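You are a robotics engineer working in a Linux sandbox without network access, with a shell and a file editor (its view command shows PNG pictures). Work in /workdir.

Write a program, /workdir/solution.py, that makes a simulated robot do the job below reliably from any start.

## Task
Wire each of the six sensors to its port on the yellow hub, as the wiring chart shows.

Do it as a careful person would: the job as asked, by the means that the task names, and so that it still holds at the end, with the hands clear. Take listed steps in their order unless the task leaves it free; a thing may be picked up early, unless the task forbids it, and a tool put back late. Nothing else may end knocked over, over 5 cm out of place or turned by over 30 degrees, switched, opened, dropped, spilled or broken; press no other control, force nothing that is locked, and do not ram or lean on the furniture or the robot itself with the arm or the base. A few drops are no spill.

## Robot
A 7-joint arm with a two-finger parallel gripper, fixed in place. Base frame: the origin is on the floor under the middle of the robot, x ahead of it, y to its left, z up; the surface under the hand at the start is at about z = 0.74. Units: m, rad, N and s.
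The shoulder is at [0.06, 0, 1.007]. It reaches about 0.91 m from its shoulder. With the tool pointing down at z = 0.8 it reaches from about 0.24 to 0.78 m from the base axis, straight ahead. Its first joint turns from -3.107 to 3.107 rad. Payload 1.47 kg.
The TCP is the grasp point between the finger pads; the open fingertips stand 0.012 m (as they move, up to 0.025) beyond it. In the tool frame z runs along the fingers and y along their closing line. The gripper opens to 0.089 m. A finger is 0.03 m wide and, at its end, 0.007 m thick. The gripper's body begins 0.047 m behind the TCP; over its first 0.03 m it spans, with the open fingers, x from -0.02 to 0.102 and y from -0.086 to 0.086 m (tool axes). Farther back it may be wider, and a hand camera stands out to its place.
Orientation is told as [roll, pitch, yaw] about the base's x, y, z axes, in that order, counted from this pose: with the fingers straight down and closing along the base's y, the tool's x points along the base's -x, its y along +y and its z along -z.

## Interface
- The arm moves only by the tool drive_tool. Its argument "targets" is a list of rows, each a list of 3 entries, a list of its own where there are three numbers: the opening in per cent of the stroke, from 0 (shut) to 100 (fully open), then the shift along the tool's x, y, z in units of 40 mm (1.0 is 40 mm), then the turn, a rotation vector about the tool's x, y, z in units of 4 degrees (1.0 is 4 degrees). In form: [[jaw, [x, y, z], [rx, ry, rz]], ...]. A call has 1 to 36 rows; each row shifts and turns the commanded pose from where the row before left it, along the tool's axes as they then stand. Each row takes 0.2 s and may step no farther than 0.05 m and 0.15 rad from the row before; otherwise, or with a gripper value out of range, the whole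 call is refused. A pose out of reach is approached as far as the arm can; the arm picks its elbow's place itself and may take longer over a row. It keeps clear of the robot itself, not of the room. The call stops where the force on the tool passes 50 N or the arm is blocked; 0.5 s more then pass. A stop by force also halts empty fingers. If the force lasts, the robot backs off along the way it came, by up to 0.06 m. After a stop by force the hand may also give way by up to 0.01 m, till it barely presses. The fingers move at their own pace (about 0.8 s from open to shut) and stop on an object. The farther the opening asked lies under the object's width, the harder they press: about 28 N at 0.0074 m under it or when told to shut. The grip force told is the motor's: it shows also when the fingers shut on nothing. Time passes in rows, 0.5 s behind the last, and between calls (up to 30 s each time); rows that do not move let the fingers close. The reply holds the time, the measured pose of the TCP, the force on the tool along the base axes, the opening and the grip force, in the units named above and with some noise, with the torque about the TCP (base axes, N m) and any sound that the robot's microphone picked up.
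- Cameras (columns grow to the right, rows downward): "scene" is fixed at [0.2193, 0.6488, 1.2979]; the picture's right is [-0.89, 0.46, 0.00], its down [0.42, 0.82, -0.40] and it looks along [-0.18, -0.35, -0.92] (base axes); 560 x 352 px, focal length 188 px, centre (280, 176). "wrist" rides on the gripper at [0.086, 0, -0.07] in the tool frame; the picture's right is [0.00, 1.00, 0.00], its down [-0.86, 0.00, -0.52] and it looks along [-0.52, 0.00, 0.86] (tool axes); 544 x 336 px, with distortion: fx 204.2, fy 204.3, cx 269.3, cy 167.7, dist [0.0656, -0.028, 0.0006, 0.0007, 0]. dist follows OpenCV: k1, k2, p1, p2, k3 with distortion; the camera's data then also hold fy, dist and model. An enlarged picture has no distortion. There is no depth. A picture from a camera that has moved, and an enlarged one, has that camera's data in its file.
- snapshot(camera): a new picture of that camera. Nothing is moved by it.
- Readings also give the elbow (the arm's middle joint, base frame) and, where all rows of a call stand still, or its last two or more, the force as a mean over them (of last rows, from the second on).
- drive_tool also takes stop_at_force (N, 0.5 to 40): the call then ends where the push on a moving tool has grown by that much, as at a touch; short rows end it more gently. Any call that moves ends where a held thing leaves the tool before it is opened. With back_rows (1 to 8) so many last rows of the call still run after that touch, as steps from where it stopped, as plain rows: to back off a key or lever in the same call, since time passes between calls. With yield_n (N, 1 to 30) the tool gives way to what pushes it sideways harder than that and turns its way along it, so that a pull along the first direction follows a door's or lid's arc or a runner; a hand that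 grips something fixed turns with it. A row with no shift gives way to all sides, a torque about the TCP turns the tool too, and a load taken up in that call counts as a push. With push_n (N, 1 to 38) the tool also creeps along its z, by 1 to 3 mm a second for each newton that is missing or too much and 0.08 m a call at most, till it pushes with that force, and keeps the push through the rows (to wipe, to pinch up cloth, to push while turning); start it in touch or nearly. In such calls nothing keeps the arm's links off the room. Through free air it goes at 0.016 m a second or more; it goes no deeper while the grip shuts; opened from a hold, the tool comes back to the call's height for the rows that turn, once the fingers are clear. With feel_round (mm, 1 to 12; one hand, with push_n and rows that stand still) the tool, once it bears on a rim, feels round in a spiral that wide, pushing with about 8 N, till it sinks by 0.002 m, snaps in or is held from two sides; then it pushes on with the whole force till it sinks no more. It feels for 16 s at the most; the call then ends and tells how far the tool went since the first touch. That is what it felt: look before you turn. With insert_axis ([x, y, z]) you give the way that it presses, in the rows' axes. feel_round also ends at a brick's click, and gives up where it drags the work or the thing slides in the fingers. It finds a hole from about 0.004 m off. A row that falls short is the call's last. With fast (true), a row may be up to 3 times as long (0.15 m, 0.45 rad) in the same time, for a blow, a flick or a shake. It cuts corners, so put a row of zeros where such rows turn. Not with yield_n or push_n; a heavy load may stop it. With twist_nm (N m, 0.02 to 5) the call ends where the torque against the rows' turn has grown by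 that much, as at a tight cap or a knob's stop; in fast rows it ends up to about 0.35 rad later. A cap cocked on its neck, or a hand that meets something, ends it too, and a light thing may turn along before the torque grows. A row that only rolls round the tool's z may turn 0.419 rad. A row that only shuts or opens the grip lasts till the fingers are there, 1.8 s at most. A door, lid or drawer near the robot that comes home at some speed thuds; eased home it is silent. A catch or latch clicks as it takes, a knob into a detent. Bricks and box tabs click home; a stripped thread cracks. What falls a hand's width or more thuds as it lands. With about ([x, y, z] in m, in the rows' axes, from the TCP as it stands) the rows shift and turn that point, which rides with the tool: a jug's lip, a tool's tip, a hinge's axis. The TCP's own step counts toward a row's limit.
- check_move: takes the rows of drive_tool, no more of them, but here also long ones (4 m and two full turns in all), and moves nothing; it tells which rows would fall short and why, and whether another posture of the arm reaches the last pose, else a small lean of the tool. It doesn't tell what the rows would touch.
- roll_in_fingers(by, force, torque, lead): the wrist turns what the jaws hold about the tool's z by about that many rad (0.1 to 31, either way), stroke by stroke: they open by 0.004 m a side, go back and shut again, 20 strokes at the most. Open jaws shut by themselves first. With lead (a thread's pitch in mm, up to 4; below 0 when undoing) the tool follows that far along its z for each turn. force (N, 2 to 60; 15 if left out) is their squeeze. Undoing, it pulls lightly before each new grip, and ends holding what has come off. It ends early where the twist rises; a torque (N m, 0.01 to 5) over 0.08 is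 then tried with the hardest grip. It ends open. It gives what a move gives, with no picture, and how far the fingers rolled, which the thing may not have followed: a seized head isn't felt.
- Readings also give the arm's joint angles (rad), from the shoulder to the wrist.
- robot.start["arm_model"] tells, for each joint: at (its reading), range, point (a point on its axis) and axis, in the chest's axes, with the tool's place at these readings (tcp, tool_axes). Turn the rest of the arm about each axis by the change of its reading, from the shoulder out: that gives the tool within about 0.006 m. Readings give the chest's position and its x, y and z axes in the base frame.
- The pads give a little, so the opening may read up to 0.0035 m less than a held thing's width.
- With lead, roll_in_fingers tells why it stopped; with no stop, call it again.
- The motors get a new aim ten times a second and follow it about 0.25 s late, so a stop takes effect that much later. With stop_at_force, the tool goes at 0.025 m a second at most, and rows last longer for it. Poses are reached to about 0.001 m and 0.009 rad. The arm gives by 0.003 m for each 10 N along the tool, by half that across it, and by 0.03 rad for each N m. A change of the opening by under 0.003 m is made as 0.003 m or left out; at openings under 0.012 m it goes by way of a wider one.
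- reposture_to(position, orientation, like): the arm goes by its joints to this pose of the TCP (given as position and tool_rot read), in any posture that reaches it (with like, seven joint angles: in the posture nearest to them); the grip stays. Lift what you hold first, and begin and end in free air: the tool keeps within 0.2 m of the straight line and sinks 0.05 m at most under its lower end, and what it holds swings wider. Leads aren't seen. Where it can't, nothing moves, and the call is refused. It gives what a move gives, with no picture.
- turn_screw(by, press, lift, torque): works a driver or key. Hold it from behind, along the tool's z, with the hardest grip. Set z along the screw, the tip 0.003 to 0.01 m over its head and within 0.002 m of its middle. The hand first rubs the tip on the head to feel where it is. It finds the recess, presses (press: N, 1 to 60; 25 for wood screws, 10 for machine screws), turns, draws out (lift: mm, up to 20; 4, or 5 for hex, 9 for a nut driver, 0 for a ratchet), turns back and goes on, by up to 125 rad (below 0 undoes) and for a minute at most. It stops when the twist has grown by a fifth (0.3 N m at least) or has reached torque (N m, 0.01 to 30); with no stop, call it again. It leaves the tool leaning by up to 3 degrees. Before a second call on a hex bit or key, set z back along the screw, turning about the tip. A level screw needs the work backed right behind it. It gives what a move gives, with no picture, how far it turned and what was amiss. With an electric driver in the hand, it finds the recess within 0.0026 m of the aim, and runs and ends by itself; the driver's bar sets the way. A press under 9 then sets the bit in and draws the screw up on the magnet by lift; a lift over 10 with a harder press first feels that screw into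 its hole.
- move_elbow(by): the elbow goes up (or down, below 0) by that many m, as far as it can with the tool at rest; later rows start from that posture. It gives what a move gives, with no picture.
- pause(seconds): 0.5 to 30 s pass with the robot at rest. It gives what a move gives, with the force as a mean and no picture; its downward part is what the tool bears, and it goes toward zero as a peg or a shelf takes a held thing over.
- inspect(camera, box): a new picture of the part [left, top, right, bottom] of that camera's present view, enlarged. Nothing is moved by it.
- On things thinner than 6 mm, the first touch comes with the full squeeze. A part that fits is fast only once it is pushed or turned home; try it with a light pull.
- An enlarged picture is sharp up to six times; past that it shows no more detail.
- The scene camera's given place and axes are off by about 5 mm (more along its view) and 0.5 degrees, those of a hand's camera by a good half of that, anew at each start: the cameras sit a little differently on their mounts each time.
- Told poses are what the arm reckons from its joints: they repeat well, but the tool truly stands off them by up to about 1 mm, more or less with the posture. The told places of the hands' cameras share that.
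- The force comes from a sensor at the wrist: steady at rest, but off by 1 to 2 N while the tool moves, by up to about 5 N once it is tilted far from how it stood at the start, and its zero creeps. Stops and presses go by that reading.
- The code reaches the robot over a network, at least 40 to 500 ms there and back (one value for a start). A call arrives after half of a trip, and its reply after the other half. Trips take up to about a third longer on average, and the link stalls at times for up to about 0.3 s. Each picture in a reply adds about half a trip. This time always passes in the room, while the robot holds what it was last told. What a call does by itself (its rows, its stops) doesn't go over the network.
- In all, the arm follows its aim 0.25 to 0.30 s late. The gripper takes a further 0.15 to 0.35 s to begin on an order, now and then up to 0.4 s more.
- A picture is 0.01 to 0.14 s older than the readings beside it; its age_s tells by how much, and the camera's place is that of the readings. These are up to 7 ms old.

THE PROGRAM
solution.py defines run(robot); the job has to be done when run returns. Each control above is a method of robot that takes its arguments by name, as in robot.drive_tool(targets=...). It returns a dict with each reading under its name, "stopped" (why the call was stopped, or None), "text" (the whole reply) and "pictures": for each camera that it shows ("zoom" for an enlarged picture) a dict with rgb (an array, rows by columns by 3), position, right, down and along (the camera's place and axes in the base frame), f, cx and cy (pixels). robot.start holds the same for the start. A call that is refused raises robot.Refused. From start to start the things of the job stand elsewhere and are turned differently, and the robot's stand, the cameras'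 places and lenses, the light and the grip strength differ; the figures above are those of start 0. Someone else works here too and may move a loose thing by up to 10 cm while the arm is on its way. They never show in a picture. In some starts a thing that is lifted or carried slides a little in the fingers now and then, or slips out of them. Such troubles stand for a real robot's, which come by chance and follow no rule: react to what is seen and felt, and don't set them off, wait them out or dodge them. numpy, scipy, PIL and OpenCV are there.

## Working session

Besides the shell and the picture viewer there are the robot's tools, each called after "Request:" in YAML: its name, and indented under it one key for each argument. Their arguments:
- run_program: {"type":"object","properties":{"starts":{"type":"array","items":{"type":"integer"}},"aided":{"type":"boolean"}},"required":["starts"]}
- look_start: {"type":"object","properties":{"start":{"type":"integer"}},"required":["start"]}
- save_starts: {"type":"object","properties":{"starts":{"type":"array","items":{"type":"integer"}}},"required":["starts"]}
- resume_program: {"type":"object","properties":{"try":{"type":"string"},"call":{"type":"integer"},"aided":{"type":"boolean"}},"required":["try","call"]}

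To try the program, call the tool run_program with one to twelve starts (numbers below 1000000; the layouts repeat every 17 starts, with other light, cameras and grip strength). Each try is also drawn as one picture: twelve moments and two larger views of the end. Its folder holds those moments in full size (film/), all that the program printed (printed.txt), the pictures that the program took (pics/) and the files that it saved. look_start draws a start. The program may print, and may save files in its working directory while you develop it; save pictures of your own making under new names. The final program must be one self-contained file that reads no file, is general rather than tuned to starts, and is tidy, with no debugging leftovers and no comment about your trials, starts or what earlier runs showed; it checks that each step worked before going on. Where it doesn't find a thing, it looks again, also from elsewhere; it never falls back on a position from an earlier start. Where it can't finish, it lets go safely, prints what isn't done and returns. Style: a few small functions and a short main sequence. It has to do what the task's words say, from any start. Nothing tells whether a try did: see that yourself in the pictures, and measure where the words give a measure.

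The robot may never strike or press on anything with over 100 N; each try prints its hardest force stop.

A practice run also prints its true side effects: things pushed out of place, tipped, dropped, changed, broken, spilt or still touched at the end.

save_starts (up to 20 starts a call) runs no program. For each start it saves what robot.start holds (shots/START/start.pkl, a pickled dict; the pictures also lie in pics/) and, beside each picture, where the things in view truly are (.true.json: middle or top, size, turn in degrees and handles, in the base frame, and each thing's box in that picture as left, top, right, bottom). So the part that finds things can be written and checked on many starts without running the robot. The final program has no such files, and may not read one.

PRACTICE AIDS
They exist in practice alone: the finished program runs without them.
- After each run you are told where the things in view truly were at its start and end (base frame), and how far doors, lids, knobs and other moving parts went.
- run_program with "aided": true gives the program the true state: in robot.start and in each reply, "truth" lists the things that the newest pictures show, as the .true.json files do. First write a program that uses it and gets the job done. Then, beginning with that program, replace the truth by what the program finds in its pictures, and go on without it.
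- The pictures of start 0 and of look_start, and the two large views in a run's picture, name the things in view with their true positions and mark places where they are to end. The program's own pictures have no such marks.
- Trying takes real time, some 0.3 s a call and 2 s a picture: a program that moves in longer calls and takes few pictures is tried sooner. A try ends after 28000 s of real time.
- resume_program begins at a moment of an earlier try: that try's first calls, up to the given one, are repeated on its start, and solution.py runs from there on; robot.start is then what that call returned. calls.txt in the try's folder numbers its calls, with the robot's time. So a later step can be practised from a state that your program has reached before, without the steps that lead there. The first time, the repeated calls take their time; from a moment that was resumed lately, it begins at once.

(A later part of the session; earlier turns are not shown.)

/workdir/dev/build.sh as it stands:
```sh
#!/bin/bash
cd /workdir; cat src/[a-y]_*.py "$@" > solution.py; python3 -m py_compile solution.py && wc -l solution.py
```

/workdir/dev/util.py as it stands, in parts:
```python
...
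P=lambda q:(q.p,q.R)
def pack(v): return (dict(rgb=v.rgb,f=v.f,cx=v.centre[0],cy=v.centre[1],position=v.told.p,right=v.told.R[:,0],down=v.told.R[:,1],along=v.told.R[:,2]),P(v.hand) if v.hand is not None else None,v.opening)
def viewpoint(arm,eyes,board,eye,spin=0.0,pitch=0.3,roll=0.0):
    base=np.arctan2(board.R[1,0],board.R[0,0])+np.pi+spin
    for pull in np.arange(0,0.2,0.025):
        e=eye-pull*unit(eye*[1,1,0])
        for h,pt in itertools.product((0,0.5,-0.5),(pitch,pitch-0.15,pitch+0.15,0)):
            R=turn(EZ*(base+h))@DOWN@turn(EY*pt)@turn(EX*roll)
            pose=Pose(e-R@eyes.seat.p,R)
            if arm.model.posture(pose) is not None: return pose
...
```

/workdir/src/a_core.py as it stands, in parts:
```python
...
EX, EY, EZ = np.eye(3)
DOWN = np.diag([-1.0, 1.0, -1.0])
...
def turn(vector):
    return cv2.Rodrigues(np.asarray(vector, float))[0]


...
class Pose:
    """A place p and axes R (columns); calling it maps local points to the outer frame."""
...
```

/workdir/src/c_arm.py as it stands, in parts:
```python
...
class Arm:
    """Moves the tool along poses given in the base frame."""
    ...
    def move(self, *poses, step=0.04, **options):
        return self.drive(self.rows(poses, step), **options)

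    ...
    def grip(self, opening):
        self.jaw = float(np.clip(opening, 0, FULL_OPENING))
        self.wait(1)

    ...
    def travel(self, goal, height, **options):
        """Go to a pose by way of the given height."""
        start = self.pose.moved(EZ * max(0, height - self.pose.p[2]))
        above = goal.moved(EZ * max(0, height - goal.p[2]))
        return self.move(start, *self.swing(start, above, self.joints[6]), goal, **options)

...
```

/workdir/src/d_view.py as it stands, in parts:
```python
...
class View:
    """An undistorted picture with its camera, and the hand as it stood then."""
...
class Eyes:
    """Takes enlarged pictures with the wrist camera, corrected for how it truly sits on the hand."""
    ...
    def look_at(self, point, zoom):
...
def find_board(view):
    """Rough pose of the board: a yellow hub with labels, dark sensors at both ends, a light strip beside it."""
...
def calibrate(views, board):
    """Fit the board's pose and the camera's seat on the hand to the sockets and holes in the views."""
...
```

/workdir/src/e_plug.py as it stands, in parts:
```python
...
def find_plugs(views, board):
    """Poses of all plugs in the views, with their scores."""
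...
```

View /workdir/runs/012_start5/sheet.png

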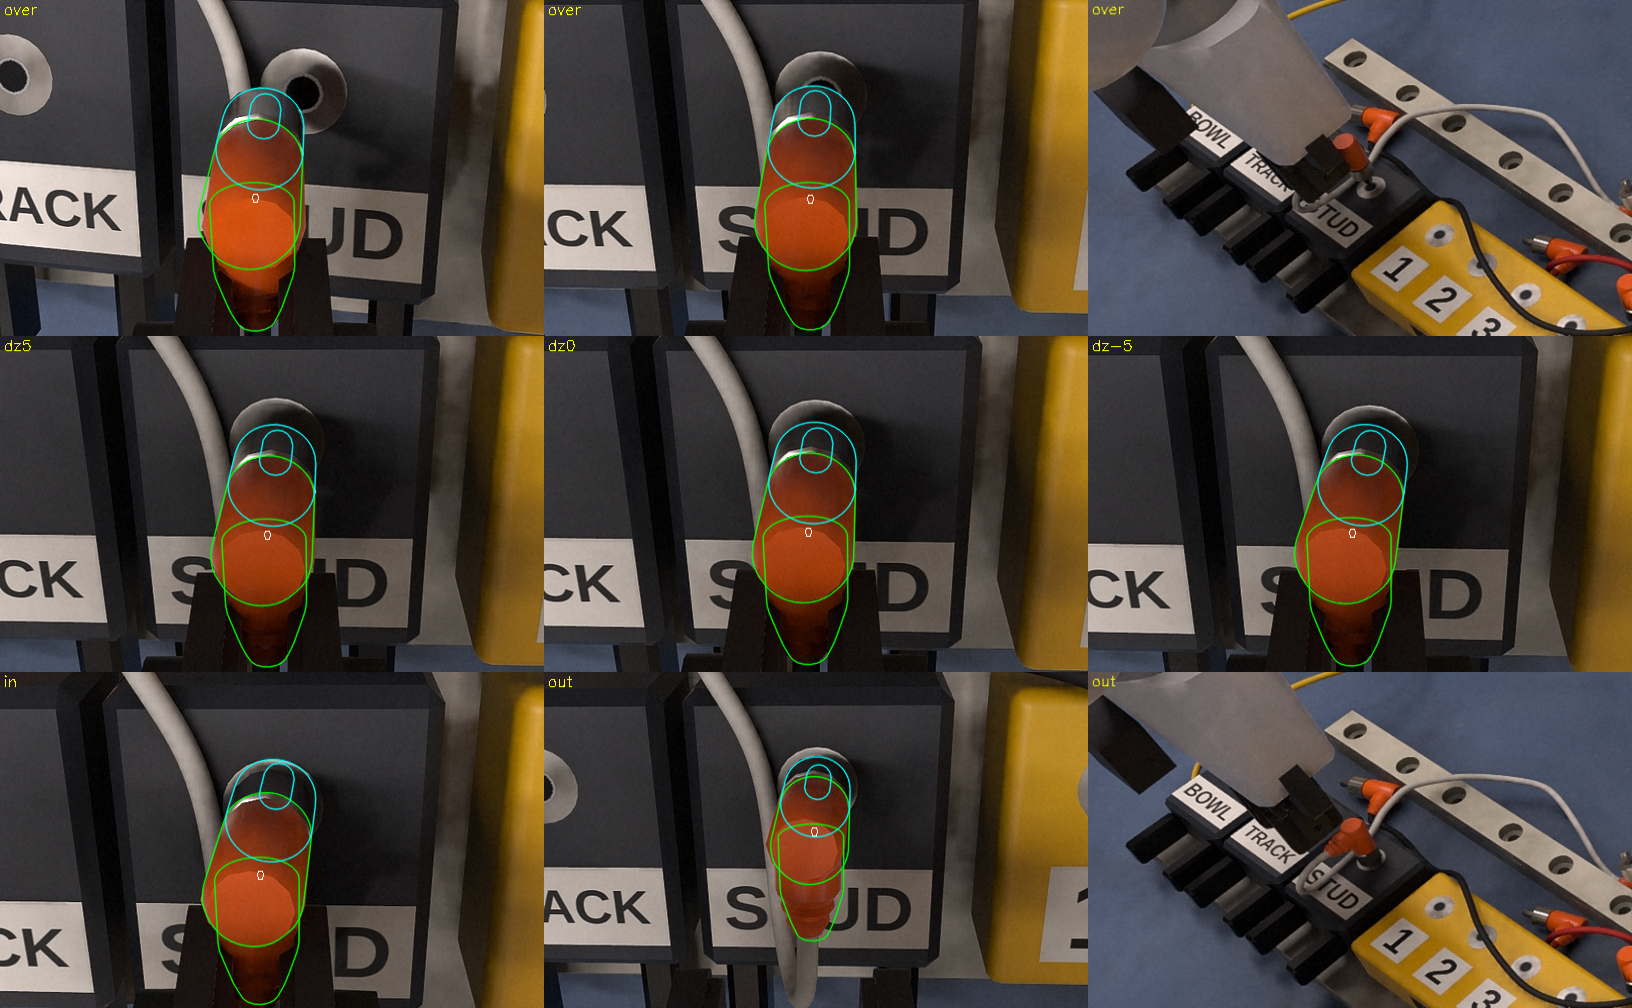

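```bash
cd /workdir; cat > dev/e9.py <<'E'
ROUND=[(.02,.11,.4),(.02,.33,.4),(.19,.37,.25),(.19,.19,.25),(.19,0,.25),(.19,-.19,.25),(.19,-.37,.25),(.02,-.33,.4),(.02,-.11,.4)]
def run(robot):
    t0=time.time()
    arm=Arm(robot);eyes=Eyes(robot,arm);arm.grip(1)
    board,s=find_board(View(robot.start['pictures']['scene']))
    arm.travel(viewpoint(arm,eyes,board,board([0.1,0,0.38])),0.98)
    v0=eyes.look_at(board([0.05,0,0]),1.05);board,s2=find_board(v0)
    views=[];cal=[];chart=[];J=[]
    for y,spin,roll in ((-.1,-1.3,.25),(.1,1.3,-.25)):
        arm.travel(viewpoint(arm,eyes,board,board([.06,y,.28]),spin,-0.1,roll),0.93)
        cal+=[eyes.look_at(board([0.03,y-np.sign(y)*d,0.03]),2.2) for d in(0.03,0.16)]
    t1=arm.reply['t'];r1=time.time()
    for x,y,pitch in ROUND:
        arm.travel(viewpoint(arm,eyes,board,board([x,y,.29]),0,pitch),0.9);J.append(arm.joints[2])
        views+=[eyes.look_at(board([0.06 if x<.1 else .14,np.clip(y+d,-.32,.32),0]),1.7) for d in(-.13,.13)]
    t2=arm.reply['t'];r2=time.time()
    B,M,e=calibrate(views+cal,board);eyes.mount=M
    for y in(-.1,.1):
        R=B.R@turn(EZ*np.pi)@DOWN@turn(EY*1.3);arm.move(Pose(B([0.05,y,.36])-R@eyes.seat.p,R))
        chart+=[eyes.look_at(B([.3,0,.2]),z) for z in(1.05,2.2)]
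    F=find_plugs(views+cal,B)
    print('%.2f'%(e*1e3),len(F),'%.0f %.0f'%(t2-t1,r2-r1),np.round(J,1))
    pickle.dump(dict(views=[pack(v) for v in views+cal+[v0]],chart=[pack(v) for v in chart],board=P(B),mount=P(M),plugs=[P(p) for p,_ in F]),open('log.pkl','wb'))
E
dev/build.sh dev/util.py dev/e9.py
```

```text
879 solution.py
```

Request:
run_program:
  starts: [0,1,2,3,4,5,6,7,8]

```text
start 0: the program ran to its end; ended at 47 s after 42 calls; force stops 0; side effects: none; picture: runs/013_start0/film.png
truly, at the start (base frame, m): yellow sensor lead middle [0.243, 0.673, 0.77]; orange sensor plug middle [0.276, 0.726, 0.747], turned -86.0 degrees; orange sensor plug middle [0.171, 0.666, 0.746], turned 141.0 degrees; white sensor lead middle [0.253, 0.706, 0.791]; orange sensor plug middle [0.31, 0.605, 0.748], turned -123.0 degrees; orange sensor plug middle [0.238, 0.763, 0.746], turned 168.0 degrees; black sensor lead middle [0.538, 0.422, 0.761]; orange sensor plug middle [0.483, 0.426, 0.75], turned -132.0 degrees; orange sensor plug middle [0.547, 0.37, 0.749], turned 44.0 degrees; green sensor lead middle [0.684, 0.464, 0.751]; orange sensor plug middle [0.583, 0.482, 0.754], turned -119.0 degrees; orange sensor plug middle [0.618, 0.463, 0.747], turned 12.0 degrees; red sensor lead middle [0.65, 0.33, 0.759]; orange sensor plug middle [0.569, 0.395, 0.765], turned -45.0 degrees; purple sensor lead middle [0.685, 0.365, 0.756]; orange sensor plug middle [0.579, 0.351, 0.761], turned -119.0 degrees
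truly, at the end (base frame, m): yellow sensor lead middle [0.243, 0.673, 0.77]; orange sensor plug middle [0.276, 0.726, 0.747], turned -86.0 degrees; orange sensor plug middle [0.171, 0.666, 0.746], turned 141.0 degrees; white sensor lead middle [0.253, 0.706, 0.791]; orange sensor plug middle [0.31, 0.605, 0.748], turned -123.0 degrees; orange sensor plug middle [0.238, 0.763, 0.746], turned 168.0 degrees; black sensor lead middle [0.538, 0.422, 0.761]; green sensor lead middle [0.684, 0.464, 0.751]; orange sensor plug middle [0.583, 0.482, 0.754], turned -119.0 degrees; orange sensor plug middle [0.618, 0.463, 0.747], turned 12.0 degrees; red sensor lead middle [0.65, 0.33, 0.759]; purple sensor lead middle [0.685, 0.365, 0.756]
0.25 12 24 19 [-0.1 -0.1  0.2  0.   0.  -0.   0.   0.1  0.2]

start 1: the program ran to its end; ended at 43 s after 42 calls; force stops 0; side effects: none; picture: runs/013_start1/film.png
truly, at the start (base frame, m): yellow sensor lead middle [0.692, -0.153, 0.777]; orange sensor plug middle [0.687, -0.224, 0.75], turned 130.0 degrees; orange sensor plug middle [0.779, -0.175, 0.746], turned 111.0 degrees; white sensor lead middle [0.722, -0.215, 0.777]; orange sensor plug middle [0.717, -0.173, 0.748], turned -25.0 degrees; orange sensor plug middle [0.792, -0.256, 0.746], turned 111.0 degrees; black sensor lead middle [0.667, -0.345, 0.771]; orange sensor plug middle [0.573, -0.392, 0.765], turned -137.0 degrees; orange sensor plug middle [0.742, -0.231, 0.746], turned -145.0 degrees; green sensor lead middle [0.567, -0.383, 0.78]; orange sensor plug middle [0.507, -0.396, 0.749], turned -26.0 degrees; orange sensor plug middle [0.597, -0.329, 0.749], turned 169.0 degrees; red sensor lead middle [0.357, -0.672, 0.754]; orange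 sensor plug middle [0.359, -0.74, 0.746], turned 46.0 degrees; orange sensor plug middle [0.335, -0.704, 0.749], turned -50.0 degrees; purple sensor lead middle [0.284, -0.68, 0.753]
truly, at the end (base frame, m): yellow sensor lead middle [0.692, -0.153, 0.777]; orange sensor plug middle [0.779, -0.175, 0.746], turned 111.0 degrees; white sensor lead middle [0.722, -0.215, 0.777]; orange sensor plug middle [0.792, -0.256, 0.746], turned 111.0 degrees; black sensor lead middle [0.667, -0.345, 0.771]; orange sensor plug middle [0.573, -0.392, 0.765], turned -137.0 degrees; green sensor lead middle [0.567, -0.383, 0.78]; orange sensor plug middle [0.507, -0.396, 0.749], turned -26.0 degrees; red sensor lead middle [0.357, -0.672, 0.754]; orange sensor plug middle [0.359, -0.74, 0.746], turned 46.0 degrees; orange sensor plug middle [0.335, -0.704, 0.749], turned -50.0 degrees; purple sensor lead middle [0.284, -0.68, 0.753]; orange sensor plug middle [0.276, -0.727, 0.747], turned 88.0 degrees; orange sensor plug middle [0.228, -0.624, 0.747], turned -171.0 degrees
0.28 11 23 18 [0.3 0.4 0.5 0.4 0.4 0.4 0.2 0.6 0.7]

start 2: the program ran to its end; ended at 60 s after 42 calls; force stops 0; side effects: none; picture: runs/013_start2/film.png
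truly, at the start (base frame, m): yellow sensor lead middle [0.6, 0.337, 0.758]; orange sensor plug middle [0.594, 0.221, 0.757], turned 153.0 degrees; orange sensor plug middle [0.604, 0.468, 0.748], turned -52.0 degrees; white sensor lead middle [0.739, 0.227, 0.755]; orange sensor plug middle [0.684, 0.248, 0.749], turned 35.0 degrees; orange sensor plug middle [0.7, 0.179, 0.753], turned -180.0 degrees; black sensor lead middle [0.717, 0.148, 0.753]; orange sensor plug middle [0.632, 0.176, 0.765], turned -93.0 degrees; orange sensor plug middle [0.632, 0.123, 0.765], turned -90.0 degrees; green sensor lead middle [0.605, 0.095, 0.773]; orange sensor plug middle [0.596, 0.03, 0.749], turned -175.0 degrees; orange sensor plug middle [0.59, 0.154, 0.749], turned 153.0 degrees; red sensor lead middle [0.583, -0.051, 0.77]; orange sensor plug middle [0.598, -0.125, 0.749], turned -11.0 degrees; orange sensor plug middle [0.591, -0.071, 0.749], turned 22.0 degrees; purple sensor lead middle [0.634, -0.242, 0.788]
truly, at the end (base frame, m): yellow sensor lead middle [0.6, 0.337, 0.758]; orange sensor plug middle [0.594, 0.221, 0.757], turned 153.0 degrees; orange sensor plug middle [0.604, 0.468, 0.748], turned -52.0 degrees; white sensor lead middle [0.739, 0.227, 0.755]; orange sensor plug middle [0.684, 0.248, 0.749], turned 35.0 degrees; orange sensor plug middle [0.7, 0.179, 0.753], turned -180.0 degrees; black sensor lead middle [0.717, 0.148, 0.753]; orange sensor plug middle [0.632, 0.176, 0.765], turned -93.0 degrees; orange sensor plug middle [0.632, 0.123, 0.765], turned -90.0 degrees; green sensor lead middle [0.605, 0.095, 0.773]; orange sensor plug middle [0.59, 0.154, 0.749], turned 153.0 degrees; purple sensor lead middle [0.634, -0.242, 0.788]
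0.16 12 33 22 [0.5 0.6 0.6 0.6 0.7 0.7 0.6 0.8 1.1]

start 3: the program ran to its end; ended at 55 s after 42 calls; force stops 0; side effects: none; picture: runs/013_start3/film.png
truly, at the start (base frame, m): yellow sensor lead middle [0.324, 0.601, 0.762]; orange sensor plug middle [0.35, 0.691, 0.747], turned 92.0 degrees; orange sensor plug middle [0.215, 0.637, 0.747], turned 91.0 degrees; white sensor lead middle [0.43, 0.569, 0.759]; orange sensor plug middle [0.376, 0.53, 0.749], turned 61.0 degrees; orange sensor plug middle [0.466, 0.498, 0.765], turned -45.0 degrees; black sensor lead middle [0.436, 0.439, 0.814]; orange sensor plug middle [0.415, 0.495, 0.748], turned 64.0 degrees; orange sensor plug middle [0.47, 0.447, 0.749], turned 43.0 degrees; green sensor lead middle [0.697, 0.461, 0.755]; orange sensor plug middle [0.65, 0.431, 0.747], turned 11.0 degrees; orange sensor plug middle [0.674, 0.38, 0.752], turned 59.0 degrees; red sensor lead middle [0.778, 0.346, 0.744]; orange sensor plug middle [0.729, 0.341, 0.747], turned -148.0 degrees; orange sensor plug middle [0.751, 0.296, 0.746], turned -169.0 degrees; purple sensor lead middle [0.689, 0.321, 0.759]
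truly, at the end (base frame, m): yellow sensor lead middle [0.324, 0.601, 0.762]; orange sensor plug middle [0.35, 0.691, 0.747], turned 92.0 degrees; orange sensor plug middle [0.215, 0.637, 0.747], turned 91.0 degrees; white sensor lead middle [0.43, 0.569, 0.759]; orange sensor plug middle [0.376, 0.53, 0.749], turned 61.0 degrees; orange sensor plug middle [0.466, 0.498, 0.765], turned -45.0 degrees; black sensor lead middle [0.436, 0.439, 0.814]; orange sensor plug middle [0.415, 0.495, 0.748], turned 64.0 degrees; orange sensor plug middle [0.47, 0.447, 0.749], turned 43.0 degrees; green sensor lead middle [0.697, 0.461, 0.755]; red sensor lead middle [0.778, 0.346, 0.744]; orange sensor plug middle [0.729, 0.341, 0.747], turned -148.0 degrees; orange sensor plug middle [0.751, 0.296, 0.746], turned -169.0 degrees; purple sensor lead middle [0.689, 0.321, 0.759]; orange sensor plug middle [0.544, 0.367, 0.751], turned -135.0 degrees; orange sensor plug middle [0.815, 0.226, 0.752], turned -171.0 degrees
0.16 12 29 21 [0.1 0.2 0.2 0.2 0.2 0.2 0.1 0.3 0.5]

start 4: the program ran to its end; ended at 47 s after 42 calls; force stops 0; side effects: none; picture: runs/013_start4/film.png
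truly, at the start (base frame, m): yellow sensor lead middle [0.399, 0.7, 0.76]; orange sensor plug middle [0.341, 0.626, 0.764], turned 53.0 degrees; orange sensor plug middle [0.391, 0.759, 0.746], turned 15.0 degrees; white sensor lead middle [0.409, 0.653, 0.759]; orange sensor plug middle [0.383, 0.588, 0.761], turned -127.0 degrees; orange sensor plug middle [0.333, 0.74, 0.748], turned 59.0 degrees; black sensor lead middle [0.572, 0.56, 0.75]; orange sensor plug middle [0.576, 0.546, 0.747], turned -146.0 degrees; orange sensor plug middle [0.629, 0.515, 0.749], turned -28.0 degrees; green sensor lead middle [0.534, 0.485, 0.768]; orange sensor plug middle [0.526, 0.461, 0.75], turned 45.0 degrees; orange sensor plug middle [0.48, 0.5, 0.76], turned 150.0 degrees; red sensor lead middle [0.717, 0.296, 0.76]; orange sensor plug middle [0.64, 0.395, 0.765], turned -46.0 degrees; orange sensor plug middle [0.738, 0.202, 0.746], turned -58.0 degrees; purple sensor lead middle [0.731, 0.363, 0.762]
truly, at the end (base frame, m): yellow sensor lead middle [0.399, 0.7, 0.76]; orange sensor plug middle [0.341, 0.626, 0.764], turned 53.0 degrees; orange sensor plug middle [0.391, 0.759, 0.746], turned 15.0 degrees; white sensor lead middle [0.409, 0.653, 0.759]; orange sensor plug middle [0.383, 0.588, 0.761], turned -127.0 degrees; orange sensor plug middle [0.333, 0.74, 0.748], turned 59.0 degrees; black sensor lead middle [0.572, 0.56, 0.75]; orange sensor plug middle [0.576, 0.546, 0.747], turned -146.0 degrees; orange sensor plug middle [0.629, 0.515, 0.749], turned -28.0 degrees; green sensor lead middle [0.534, 0.485, 0.768]; orange sensor plug middle [0.526, 0.461, 0.75], turned 45.0 degrees; orange sensor plug middle [0.48, 0.5, 0.76], turned 150.0 degrees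; red sensor lead middle [0.717, 0.296, 0.76]; orange sensor plug middle [0.64, 0.395, 0.765], turned -46.0 degrees; orange sensor plug middle [0.738, 0.202, 0.746], turned -58.0 degrees; purple sensor lead middle [0.731, 0.363, 0.762]
0.24 12 24 20 [-0.4 -0.3 -0.2 -0.2 -0.1 -0.1 -0.3 -0.1 -0. ]

start 5: the program ran to its end; ended at 51 s after 42 calls; force stops 0; side effects: none; picture: runs/013_start5/film.png
truly, at the start (base frame, m): yellow sensor lead middle [0.692, 0.275, 0.765]; orange sensor plug middle [0.759, 0.289, 0.746], turned 14.0 degrees; orange sensor plug middle [0.611, 0.284, 0.747], turned -168.0 degrees; white sensor lead middle [0.798, 0.102, 0.764]; orange sensor plug middle [0.755, 0.101, 0.747], turned 16.0 degrees; orange sensor plug middle [0.74, 0.037, 0.746], turned 104.0 degrees; black sensor lead middle [0.615, 0.02, 0.778]; orange sensor plug middle [0.639, -0.077, 0.762], turned 155.0 degrees; orange sensor plug middle [0.644, 0.183, 0.752], turned -125.0 degrees; green sensor lead middle [0.767, -0.101, 0.754]; orange sensor plug middle [0.681, -0.073, 0.765], turned -90.0 degrees; orange sensor plug middle [0.681, -0.127, 0.765], turned -90.0 degrees; red sensor lead middle [0.649, -0.138, 0.755]; orange sensor plug middle [0.642, -0.236, 0.757], turned 179.0 degrees; orange sensor plug middle [0.64, 0.006, 0.749], turned 18.0 degrees; purple sensor lead middle [0.645, -0.329, 0.772]
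truly, at the end (base frame, m): yellow sensor lead middle [0.692, 0.275, 0.765]; orange sensor plug middle [0.759, 0.289, 0.746], turned 14.0 degrees; white sensor lead middle [0.798, 0.102, 0.764]; orange sensor plug middle [0.755, 0.101, 0.747], turned 16.0 degrees; orange sensor plug middle [0.74, 0.037, 0.746], turned 104.0 degrees; black sensor lead middle [0.615, 0.02, 0.778]; orange sensor plug middle [0.639, -0.077, 0.762], turned 155.0 degrees; orange sensor plug middle [0.644, 0.183, 0.752], turned -125.0 degrees; green sensor lead middle [0.767, -0.101, 0.754]; orange sensor plug middle [0.681, -0.073, 0.765], turned -90.0 degrees; orange sensor plug middle [0.681, -0.127, 0.765], turned -90.0 degrees; red sensor lead middle [0.649, -0.138, 0.755]; orange sensor plug middle [0.642, -0.236, 0.757], turned 179.0 degrees; orange sensor plug middle [0.64, 0.006, 0.749], turned 18.0 degrees; purple sensor lead middle [0.645, -0.329, 0.772]; orange sensor plug middle [0.711, -0.394, 0.746], turned 69.0 degrees
0.25 12 27 18 [1.2 2.  2.4 2.3 2.3 2.3 1.6 1.6 1.3]

start 6: the program ran to its end; ended at 46 s after 42 calls; force stops 0; side effects: none; picture: runs/013_start6/film.png
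truly, at the start (base frame, m): yellow sensor lead middle [0.632, -0.183, 0.766]; orange sensor plug middle [0.663, -0.15, 0.748], turned 31.0 degrees; orange sensor plug middle [0.619, -0.079, 0.746], turned -135.0 degrees; white sensor lead middle [0.632, -0.307, 0.766]; orange sensor plug middle [0.717, -0.213, 0.747], turned 32.0 degrees; orange sensor plug middle [0.533, -0.306, 0.748], turned 136.0 degrees; black sensor lead middle [0.502, -0.322, 0.803]; orange sensor plug middle [0.583, -0.251, 0.749], turned -30.0 degrees; orange sensor plug middle [0.449, -0.391, 0.749], turned 132.0 degrees; green sensor lead middle [0.379, -0.49, 0.772]; orange sensor plug middle [0.458, -0.528, 0.747], turned 129.0 degrees; orange sensor plug middle [0.401, -0.579, 0.747], turned -60.0 degrees; red sensor lead middle [0.246, -0.67, 0.766]; orange sensor plug middle [0.221, -0.72, 0.746], turned -113.0 degrees; orange sensor plug middle [0.268, -0.577, 0.75], turned -58.0 degrees; purple sensor lead middle [0.3, -0.557, 0.772]
truly, at the end (base frame, m): white sensor lead middle [0.632, -0.307, 0.766]; orange sensor plug middle [0.717, -0.213, 0.747], turned 32.0 degrees; orange sensor plug middle [0.533, -0.306, 0.748], turned 136.0 degrees; black sensor lead middle [0.502, -0.322, 0.803]; orange sensor plug middle [0.449, -0.391, 0.749], turned 132.0 degrees; green sensor lead middle [0.379, -0.49, 0.772]; orange sensor plug middle [0.458, -0.528, 0.747], turned 129.0 degrees; orange sensor plug middle [0.401, -0.579, 0.747], turned -60.0 degrees; red sensor lead middle [0.246, -0.67, 0.766]; orange sensor plug middle [0.221, -0.72, 0.746], turned -113.0 degrees; orange sensor plug middle [0.268, -0.577, 0.75], turned -58.0 degrees; purple sensor lead middle [0.3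, -0.557, 0.772]; orange sensor plug middle [0.193, -0.649, 0.748], turned -105.0 degrees; orange sensor plug middle [0.374, -0.465, 0.748], turned 136.0 degrees
0.21 12 23 20 [0.2 0.4 0.4 0.4 0.4 0.3 0.3 0.5 0.6]

start 7: the program ran to its end; ended at 45 s after 42 calls; force stops 0; side effects: none; picture: runs/013_start7/film.png
truly, at the start (base frame, m): yellow sensor lead middle [0.722, 0.165, 0.748]; orange sensor plug middle [0.675, 0.311, 0.747], turned 95.0 degrees; orange sensor plug middle [0.657, 0.047, 0.761], turned -74.0 degrees; white sensor lead middle [0.688, 0.283, 0.782]; orange sensor plug middle [0.643, 0.26, 0.749], turned 180.0 degrees; orange sensor plug middle [0.627, 0.342, 0.746], turned 11.0 degrees; black sensor lead middle [0.653, 0.03, 0.778]; orange sensor plug middle [0.65, -0.069, 0.752], turned -93.0 degrees; orange sensor plug middle [0.647, 0.013, 0.748], turned 8.0 degrees; green sensor lead middle [0.823, -0.051, 0.759]; orange sensor plug middle [0.757, -0.049, 0.747], turned 9.0 degrees; orange sensor plug middle [0.747, -0.104, 0.746], turned 57.0 degrees; red sensor lead middle [0.671, -0.265, 0.765]; orange sensor plug middle [0.644, -0.179, 0.75], turned 176.0 degrees; orange sensor plug middle [0.611, -0.345, 0.748], turned -82.0 degrees; purple sensor lead middle [0.696, -0.324, 0.755]
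truly, at the end (base frame, m): yellow sensor lead middle [0.722, 0.165, 0.748]; orange sensor plug middle [0.675, 0.311, 0.747], turned 95.0 degrees; orange sensor plug middle [0.657, 0.047, 0.761], turned -74.0 degrees; white sensor lead middle [0.688, 0.283, 0.782]; orange sensor plug middle [0.643, 0.26, 0.749], turned 180.0 degrees; black sensor lead middle [0.653, 0.03, 0.778]; orange sensor plug middle [0.65, -0.069, 0.752], turned -93.0 degrees; orange sensor plug middle [0.647, 0.013, 0.748], turned 8.0 degrees; green sensor lead middle [0.823, -0.051, 0.759]; orange sensor plug middle [0.757, -0.049, 0.747], turned 9.0 degrees; orange sensor plug middle [0.747, -0.104, 0.746], turned 57.0 degrees; red sensor lead middle [0.671, -0.265, 0.765]; orange sensor plug middle [0.644, -0.179, 0.75], turned 176.0 degrees; orange sensor plug middle [0.611, -0.345, 0.748], turned -82.0 degrees; purple sensor lead middle [0.696, -0.324, 0.755]; orange sensor plug middle [0.648, -0.263, 0.748], turned 4.0 degrees
0.18 12 22 18 [-1.3 -1.  -0.6 -0.7 -0.7 -0.7 -0.5 -0.7 -0.6]

start 8: the program ran to its end; ended at 43 s after 42 calls; force stops 0; side effects: none; picture: runs/013_start8/film.png
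truly, at the start (base frame, m): yellow sensor lead middle [0.596, 0.361, 0.747]; orange sensor plug middle [0.6, 0.501, 0.747], turned -171.0 degrees; orange sensor plug middle [0.6, 0.217, 0.749], turned 177.0 degrees; white sensor lead middle [0.677, 0.227, 0.755]; orange sensor plug middle [0.595, 0.104, 0.759], turned -132.0 degrees; orange sensor plug middle [0.723, 0.353, 0.746], turned 0.0 degrees; black sensor lead middle [0.759, 0.158, 0.753]; orange sensor plug middle [0.706, 0.202, 0.747], turned -165.0 degrees; orange sensor plug middle [0.699, 0.116, 0.749], turned -114.0 degrees; green sensor lead middle [0.718, 0.071, 0.761]; orange sensor plug middle [0.706, 0.154, 0.746], turned 4.0 degrees; orange sensor plug middle [0.67, -0.032, 0.747], turned -164.0 degrees; red sensor lead middle [0.638, -0.084, 0.762]; orange sensor plug middle [0.632, 0.026, 0.765], turned -90.0 degrees; orange sensor plug middle [0.598, -0.188, 0.748], turned -40.0 degrees; purple sensor lead middle [0.65, -0.134, 0.762]
truly, at the end (base frame, m): yellow sensor lead middle [0.596, 0.361, 0.747]; orange sensor plug middle [0.6, 0.501, 0.747], turned -171.0 degrees; orange sensor plug middle [0.6, 0.217, 0.749], turned 177.0 degrees; white sensor lead middle [0.677, 0.227, 0.755]; orange sensor plug middle [0.595, 0.104, 0.759], turned -132.0 degrees; orange sensor plug middle [0.723, 0.353, 0.746], turned 0.0 degrees; black sensor lead middle [0.759, 0.158, 0.753]; orange sensor plug middle [0.706, 0.202, 0.747], turned -165.0 degrees; orange sensor plug middle [0.699, 0.116, 0.749], turned -114.0 degrees; green sensor lead middle [0.718, 0.071, 0.761]; orange sensor plug middle [0.706, 0.154, 0.746], turned 4.0 degrees; orange sensor plug middle [0.67, -0.032, 0.747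], turned -164.0 degrees; red sensor lead middle [0.638, -0.084, 0.762]; orange sensor plug middle [0.632, 0.026, 0.765], turned -90.0 degrees; orange sensor plug middle [0.598, -0.188, 0.748], turned -40.0 degrees; purple sensor lead middle [0.65, -0.134, 0.762]
0.22 12 21 18 [0.1 0.2 0.3 0.2 0.2 0.2 0.1 0.1 0.6]
```

Request:
run_program:
  starts: [9,10,11,12,13,14,15,16]

```text
start 9: the program ran to its end; ended at 71 s after 42 calls; force stops 0; side effects: none; picture: runs/014_start9/film.png
truly, at the start (base frame, m): yellow sensor lead middle [0.643, 0.398, 0.751]; orange sensor plug middle [0.583, 0.377, 0.757], turned 3.0 degrees; orange sensor plug middle [0.569, 0.423, 0.746], turned -15.0 degrees; white sensor lead middle [0.753, 0.131, 0.752]; orange sensor plug middle [0.715, 0.183, 0.747], turned -82.0 degrees; orange sensor plug middle [0.698, 0.122, 0.749], turned -136.0 degrees; black sensor lead middle [0.661, 0.045, 0.759]; orange sensor plug middle [0.632, 0.127, 0.765], turned -90.0 degrees; orange sensor plug middle [0.594, -0.007, 0.749], turned 6.0 degrees; green sensor lead middle [0.63, 0.033, 0.762]; orange sensor plug middle [0.581, 0.163, 0.764], turned 161.0 degrees; orange sensor plug middle [0.59, -0.086, 0.763], turned -69.0 degrees; red sensor lead middle [0.681, -0.19, 0.774]; orange sensor plug middle [0.593, -0.141, 0.751], turned 179.0 degrees; orange sensor plug middle [0.675, -0.251, 0.748], turned 150.0 degrees; purple sensor lead middle [0.679, -0.234, 0.752]
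truly, at the end (base frame, m): yellow sensor lead middle [0.641, 0.397, 0.748]; orange sensor plug middle [0.58, 0.378, 0.75], turned 2.0 degrees; orange sensor plug middle [0.569, 0.423, 0.746], turned -15.0 degrees; white sensor lead middle [0.753, 0.131, 0.752]; orange sensor plug middle [0.715, 0.183, 0.747], turned -82.0 degrees; orange sensor plug middle [0.698, 0.122, 0.749], turned -136.0 degrees; black sensor lead middle [0.661, 0.045, 0.759]; orange sensor plug middle [0.632, 0.127, 0.765], turned -90.0 degrees; green sensor lead middle [0.63, 0.033, 0.762]; orange sensor plug middle [0.581, 0.163, 0.764], turned 161.0 degrees; orange sensor plug middle [0.59, -0.086, 0.763], turned -69.0 degrees; red sensor lead middle [0.681, -0.19, 0.774]; orange sensor plug middle [0.675, -0.251, 0.748], turned 150.0 degrees; purple sensor lead middle [0.679, -0.234, 0.752]
0.28 12 38 23 [0.1 0.2 0.2 0.2 0.2 0.1 0.1 0.1 0.4]

start 10: the program ran to its end; ended at 44 s after 42 calls; force stops 0; side effects: none; picture: runs/014_start10/film.png
truly, at the start (base frame, m): yellow sensor lead middle [0.631, -0.293, 0.756]; orange sensor plug middle [0.734, -0.227, 0.747], turned 14.0 degrees; orange sensor plug middle [0.587, -0.255, 0.749], turned 141.0 degrees; white sensor lead middle [0.649, -0.298, 0.757]; orange sensor plug middle [0.632, -0.216, 0.761], turned -14.0 degrees; orange sensor plug middle [0.569, -0.324, 0.765], turned -136.0 degrees; black sensor lead middle [0.623, -0.235, 0.762]; orange sensor plug middle [0.517, -0.323, 0.75], turned -51.0 degrees; orange sensor plug middle [0.715, -0.157, 0.746], turned 6.0 degrees; green sensor lead middle [0.477, -0.365, 0.804]; orange sensor plug middle [0.409, -0.444, 0.751], turned 152.0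 degrees; orange sensor plug middle [0.481, -0.356, 0.755], turned -165.0 degrees; red sensor lead middle [0.399, -0.516, 0.764]; orange sensor plug middle [0.318, -0.515, 0.748], turned 98.0 degrees; orange sensor plug middle [0.358, -0.537, 0.765], turned -135.0 degrees; purple sensor lead middle [0.245, -0.745, 0.747]
truly, at the end (base frame, m): yellow sensor lead middle [0.631, -0.293, 0.756]; orange sensor plug middle [0.734, -0.227, 0.747], turned 14.0 degrees; orange sensor plug middle [0.587, -0.255, 0.749], turned 141.0 degrees; white sensor lead middle [0.649, -0.298, 0.757]; orange sensor plug middle [0.569, -0.324, 0.765], turned -136.0 degrees; black sensor lead middle [0.623, -0.235, 0.762]; orange sensor plug middle [0.517, -0.323, 0.75], turned -51.0 degrees; orange sensor plug middle [0.715, -0.157, 0.746], turned 6.0 degrees; green sensor lead middle [0.477, -0.365, 0.804]; orange sensor plug middle [0.409, -0.444, 0.751], turned 152.0 degrees; orange sensor plug middle [0.481, -0.356, 0.755], turned -165.0 degrees; red sensor lead middle [0.399, -0.516, 0.764]; orange sensor plug middle [0.318, -0.515, 0.748], turned 98.0 degrees; orange sensor plug middle [0.358, -0.537, 0.765], turned -135.0 degrees; purple sensor lead middle [0.245, -0.745, 0.747]; orange sensor plug middle [0.222, -0.663, 0.747], turned -134.0 degrees
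0.20 12 22 16 [0.3 0.6 0.5 0.6 0.6 0.6 0.5 0.8 1. ]

start 11: the program ran to its end; ended at 59 s after 42 calls; force stops 0; side effects: none; picture: runs/014_start11/film.png
truly, at the start (base frame, m): yellow sensor lead middle [0.667, 0.388, 0.745]; orange sensor plug middle [0.567, 0.415, 0.748], turned 99.0 degrees; orange sensor plug middle [0.61, 0.368, 0.749], turned -78.0 degrees; white sensor lead middle [0.667, 0.226, 0.75]; orange sensor plug middle [0.59, 0.21, 0.764], turned -61.0 degrees; orange sensor plug middle [0.641, 0.31, 0.747], turned 93.0 degrees; black sensor lead middle [0.568, 0.057, 0.79]; orange sensor plug middle [0.599, 0.168, 0.749], turned -6.0 degrees; orange sensor plug middle [0.593, -0.089, 0.749], turned 161.0 degrees; green sensor lead middle [0.764, -0.088, 0.757]; orange sensor plug middle [0.708, -0.048, 0.747], turned -170.0 degrees; orange sensor plug middle [0.707, -0.13, 0.749], turned -97.0 degrees; red sensor lead middle [0.617, -0.048, 0.77]; orange sensor plug middle [0.595, 0.096, 0.757], turned 47.0 degrees; orange sensor plug middle [0.596, -0.161, 0.759], turned -113.0 degrees; purple sensor lead middle [0.658, -0.314, 0.751]
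truly, at the end (base frame, m): yellow sensor lead middle [0.667, 0.388, 0.745]; orange sensor plug middle [0.567, 0.415, 0.748], turned 99.0 degrees; orange sensor plug middle [0.61, 0.368, 0.749], turned -78.0 degrees; white sensor lead middle [0.667, 0.226, 0.75]; orange sensor plug middle [0.59, 0.21, 0.764], turned -61.0 degrees; orange sensor plug middle [0.641, 0.31, 0.747], turned 93.0 degrees; black sensor lead middle [0.568, 0.057, 0.79]; orange sensor plug middle [0.599, 0.168, 0.749], turned -6.0 degrees; orange sensor plug middle [0.593, -0.089, 0.749], turned 161.0 degrees; green sensor lead middle [0.764, -0.088, 0.757]; orange sensor plug middle [0.708, -0.048, 0.747], turned -170.0 degrees; orange sensor plug middle [0.707, -0.13, 0.749], turned -97.0 degrees; red sensor lead middle [0.617, -0.048, 0.77]; orange sensor plug middle [0.595, 0.096, 0.757], turned 47.0 degrees; purple sensor lead middle [0.658, -0.314, 0.751]
0.22 12 30 21 [-0.7 -0.4 -0.3 -0.3 -0.4 -0.4 -0.4 -0.4 -0.2]

start 12: the program ran to its end; ended at 65 s after 42 calls; force stops 0; side effects: none; picture: runs/014_start12/film.png
truly, at the start (base frame, m): yellow sensor lead middle [0.71, -0.216, 0.758]; orange sensor plug middle [0.756, -0.094, 0.747], turned -134.0 degrees; orange sensor plug middle [0.582, -0.275, 0.76], turned -51.0 degrees; white sensor lead middle [0.741, -0.164, 0.752]; orange sensor plug middle [0.785, -0.066, 0.747], turned 116.0 degrees; orange sensor plug middle [0.641, -0.254, 0.765], turned -134.0 degrees; black sensor lead middle [0.572, -0.322, 0.773]; orange sensor plug middle [0.61, -0.397, 0.748], turned -42.0 degrees; orange sensor plug middle [0.536, -0.301, 0.749], turned -24.0 degrees; green sensor lead middle [0.431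, -0.423, 0.775]; orange sensor plug middle [0.341, -0.5, 0.758], turned 98.0 degrees; orange sensor plug middle [0.501, -0.335, 0.754], turned -161.0 degrees; red sensor lead middle [0.482, -0.502, 0.746]; orange sensor plug middle [0.475, -0.508, 0.747], turned 133.0 degrees; orange sensor plug middle [0.437, -0.548, 0.746], turned 144.0 degrees; purple sensor lead middle [0.417, -0.484, 0.766]
truly, at the end (base frame, m): yellow sensor lead middle [0.71, -0.216, 0.758]; orange sensor plug middle [0.582, -0.275, 0.76], turned -51.0 degrees; white sensor lead middle [0.741, -0.164, 0.752]; orange sensor plug middle [0.641, -0.254, 0.765], turned -134.0 degrees; black sensor lead middle [0.572, -0.322, 0.773]; orange sensor plug middle [0.61, -0.397, 0.748], turned -42.0 degrees; orange sensor plug middle [0.536, -0.301, 0.749], turned -24.0 degrees; green sensor lead middle [0.431, -0.423, 0.775]; orange sensor plug middle [0.341, -0.5, 0.758], turned 98.0 degrees; orange sensor plug middle [0.501, -0.335, 0.754], turned -161.0 degrees; red sensor lead middle [0.482, -0.502, 0.746]; orange sensor plug middle [0.475, -0.508, 0.747], turned 133.0 degrees; orange sensor plug middle [0.437, -0.548, 0.746], turned 144.0 degrees; purple sensor lead middle [0.417, -0.484, 0.766]; orange sensor plug middle [0.452, -0.397, 0.759], turned 147.0 degrees; orange sensor plug middle [0.383, -0.458, 0.749], turned -50.0 degrees
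0.33 12 36 24 [0.2 0.4 0.4 0.4 0.4 0.4 0.3 0.5 0.8]

start 13: the program ran to its end; ended at 61 s after 42 calls; force stops 0; side effects: none; picture: runs/014_start13/film.png
truly, at the start (base frame, m): yellow sensor lead middle [0.551, -0.224, 0.794]; orange sensor plug middle [0.557, -0.288, 0.75], turned 142.0 degrees; orange sensor plug middle [0.598, -0.247, 0.75], turned 22.0 degrees; white sensor lead middle [0.672, -0.385, 0.756]; orange sensor plug middle [0.731, -0.305, 0.747], turned 58.0 degrees; orange sensor plug middle [0.748, -0.376, 0.747], turned -157.0 degrees; black sensor lead middle [0.473, -0.409, 0.766]; orange sensor plug middle [0.465, -0.427, 0.765], turned -135.0 degrees; orange sensor plug middle [0.524, -0.321, 0.748], turned -41.0 degrees; green sensor lead middle [0.199, -0.574, 0.783]; orange sensor plug middle [0.34, -0.5, 0.749], turned -30.0 degrees; orange sensor plug middle [0.124, -0.647, 0.764], turned 114.0 degrees; red sensor lead middle [0.358, -0.719, 0.754]; orange sensor plug middle [0.36, -0.644, 0.747], turned 128.0 degrees; orange sensor plug middle [0.294, -0.696, 0.749], turned -167.0 degrees; purple sensor lead middle [0.217, -0.668, 0.777]
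truly, at the end (base frame, m): orange sensor plug middle [0.598, -0.247, 0.75], turned 22.0 degrees; white sensor lead middle [0.672, -0.385, 0.756]; orange sensor plug middle [0.731, -0.305, 0.747], turned 58.0 degrees; orange sensor plug middle [0.748, -0.376, 0.747], turned -157.0 degrees; black sensor lead middle [0.473, -0.409, 0.766]; orange sensor plug middle [0.465, -0.427, 0.765], turned -135.0 degrees; green sensor lead middle [0.199, -0.574, 0.783]; orange sensor plug middle [0.34, -0.5, 0.749], turned -30.0 degrees; orange sensor plug middle [0.124, -0.647, 0.764], turned 114.0 degrees; red sensor lead middle [0.358, -0.719, 0.754]; orange sensor plug middle [0.36, -0.644, 0.747], turned 128.0 degrees; orange sensor plug middle [0.294, -0.696, 0.749], turned -167.0 degrees; purple sensor lead middle [0.217, -0.668, 0.777]; orange sensor plug middle [0.14, -0.743, 0.748], turned -136.0 degrees; orange sensor plug middle [0.234, -0.602, 0.749], turned -37.0 degrees
0.29 12 33 21 [-0.1  0.2  0.3  0.2  0.2  0.2  0.   0.3  0.4]

start 14: the program ran to its end; ended at 49 s after 42 calls; force stops 0; side effects: none; picture: runs/014_start14/film.png
truly, at the start (base frame, m): yellow sensor lead middle [0.67, 0.188, 0.792]; orange sensor plug middle [0.698, 0.129, 0.749], turned 3.0 degrees; orange sensor plug middle [0.68, 0.276, 0.747], turned -101.0 degrees; white sensor lead middle [0.704, 0.221, 0.775]; orange sensor plug middle [0.779, 0.283, 0.746], turned 113.0 degrees; orange sensor plug middle [0.69, 0.069, 0.748], turned 145.0 degrees; black sensor lead middle [0.784, -0.063, 0.75]; orange sensor plug middle [0.731, 0.027, 0.765], turned -89.0 degrees; orange sensor plug middle [0.776, -0.153, 0.746], turned -167.0 degrees; green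 sensor lead middle [0.762, -0.055, 0.763]; orange sensor plug middle [0.698, 0.002, 0.753], turned 115.0 degrees; orange sensor plug middle [0.731, -0.127, 0.765], turned -90.0 degrees; red sensor lead middle [0.762, -0.14, 0.763]; orange sensor plug middle [0.703, -0.102, 0.753], turned 179.0 degrees; orange sensor plug middle [0.706, -0.18, 0.753], turned 0.0 degrees; purple sensor lead middle [0.674, -0.439, 0.756]
truly, at the end (base frame, m): yellow sensor lead middle [0.67, 0.188, 0.792]; orange sensor plug middle [0.698, 0.129, 0.749], turned 3.0 degrees; orange sensor plug middle [0.68, 0.276, 0.747], turned -101.0 degrees; white sensor lead middle [0.704, 0.221, 0.775]; orange sensor plug middle [0.779, 0.283, 0.746], turned 113.0 degrees; orange sensor plug middle [0.69, 0.069, 0.748], turned 145.0 degrees; black sensor lead middle [0.784, -0.063, 0.75]; orange sensor plug middle [0.731, 0.027, 0.765], turned -89.0 degrees; green sensor lead middle [0.762, -0.055, 0.763]; orange sensor plug middle [0.698, 0.002, 0.753], turned 115.0 degrees; red sensor lead middle [0.762, -0.14, 0.763]; orange sensor plug middle [0.703, -0.102, 0.753], turned 179.0 degrees; purple sensor lead middle [0.674, -0.439, 0.756]; orange sensor plug middle [0.768, -0.401, 0.747], turned -166.0 degrees
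0.21 12 26 18 [0.3 0.3 0.5 0.3 0.4 0.3 0.2 0.5 0.6]

start 15: the program ran to its end; ended at 43 s after 42 calls; force stops 0; side effects: none; picture: runs/014_start15/film.png
truly, at the start (base frame, m): yellow sensor lead middle [0.64, -0.38, 0.764]; orange sensor plug middle [0.675, -0.392, 0.746], turned -118.0 degrees; orange sensor plug middle [0.667, -0.283, 0.746], turned -57.0 degrees; white sensor lead middle [0.575, -0.402, 0.757]; orange sensor plug middle [0.606, -0.316, 0.748], turned 145.0 degrees; orange sensor plug middle [0.468, -0.383, 0.752], turned -122.0 degrees; black sensor lead middle [0.421, -0.369, 0.806]; orange sensor plug middle [0.399, -0.436, 0.748], turned 107.0 degrees; orange sensor plug middle [0.439, -0.405, 0.749], turned -48.0 degrees; green sensor lead middle [0.323, -0.585, 0.777]; orange sensor plug middle [0.341, -0.5, 0.749], turned -41.0 degrees; orange sensor plug middle [0.283, -0.705, 0.746], turned 111.0 degrees; red sensor lead middle [0.241, -0.707, 0.768]; orange sensor plug middle [0.285, -0.566, 0.753], turned -153.0 degrees; orange sensor plug middle [0.135, -0.778, 0.747], turned 162.0 degrees; purple sensor lead middle [0.136, -0.698, 0.776]
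truly, at the end (base frame, m): yellow sensor lead middle [0.64, -0.38, 0.764]; orange sensor plug middle [0.675, -0.392, 0.746], turned -118.0 degrees; orange sensor plug middle [0.667, -0.283, 0.746], turned -57.0 degrees; white sensor lead middle [0.575, -0.402, 0.757]; orange sensor plug middle [0.606, -0.316, 0.748], turned 145.0 degrees; orange sensor plug middle [0.468, -0.383, 0.752], turned -122.0 degrees; orange sensor plug middle [0.399, -0.436, 0.748], turned 107.0 degrees; orange sensor plug middle [0.439, -0.405, 0.749], turned -48.0 degrees; green sensor lead middle [0.323, -0.585, 0.777]; orange sensor plug middle [0.341, -0.5, 0.749], turned -41.0 degrees; orange sensor plug middle [0.283, -0.705, 0.746], turned 111.0 degrees; red sensor lead middle [0.241, -0.707, 0.768]; orange sensor plug middle [0.285, -0.566, 0.753], turned -153.0 degrees; orange sensor plug middle [0.135, -0.778, 0.747], turned 162.0 degrees; purple sensor lead middle [0.136, -0.698, 0.776]; orange sensor plug middle [0.105, -0.72, 0.746], turned -118.0 degrees
0.22 12 23 18 [0.1 0.5 0.5 0.5 0.5 0.4 0.2 0.6 0.8]

start 16: the program ran to its end; ended at 47 s after 42 calls; force stops 0; side effects: none; picture: runs/014_start16/film.png
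truly, at the start (base frame, m): yellow sensor lead middle [0.669, 0.335, 0.756]; orange sensor plug middle [0.593, 0.274, 0.749], turned 15.0 degrees; orange sensor plug middle [0.702, 0.427, 0.746], turned -19.0 degrees; white sensor lead middle [0.611, 0.216, 0.766]; orange sensor plug middle [0.618, 0.123, 0.765], turned 95.0 degrees; orange sensor plug middle [0.631, 0.223, 0.765], turned -91.0 degrees; black sensor lead middle [0.616, 0.275, 0.761]; orange sensor plug middle [0.596, 0.157, 0.749], turned 9.0 degrees; orange sensor plug middle [0.594, 0.407, 0.747], turned -179.0 degrees; green sensor lead middle [0.749, 0.072, 0.747]; orange sensor plug middle [0.69, 0.041, 0.747], turned 107.0 degrees; orange sensor plug middle [0.709, -0.005, 0.747], turned 178.0 degrees; red sensor lead middle [0.624, -0.159, 0.767]; orange sensor plug middle [0.597, -0.192, 0.749], turned 6.0 degrees; orange sensor plug middle [0.599, -0.099, 0.758], turned 161.0 degrees; purple sensor lead middle [0.621, -0.158, 0.755]
truly, at the end (base frame, m): yellow sensor lead middle [0.669, 0.335, 0.756]; orange sensor plug middle [0.593, 0.274, 0.749], turned 15.0 degrees; orange sensor plug middle [0.702, 0.427, 0.746], turned -19.0 degrees; white sensor lead middle [0.611, 0.216, 0.766]; orange sensor plug middle [0.618, 0.123, 0.765], turned 95.0 degrees; orange sensor plug middle [0.631, 0.223, 0.765], turned -91.0 degrees; black sensor lead middle [0.616, 0.275, 0.761]; orange sensor plug middle [0.596, 0.157, 0.749], turned 9.0 degrees; orange sensor plug middle [0.594, 0.407, 0.747], turned -179.0 degrees; green sensor lead middle [0.749, 0.072, 0.747]; red sensor lead middle [0.624, -0.159, 0.767]; orange sensor plug middle [0.597, -0.192, 0.749], turned 6.0 degrees;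 purple sensor lead middle [0.621, -0.158, 0.755]; orange sensor plug middle [0.58, -0.237, 0.746], turned 144.0 degrees
0.19 12 25 19 [-0.4 -0.3 -0.1 -0.2 -0.3 -0.3 -0.3 -0.3  0. ]
```

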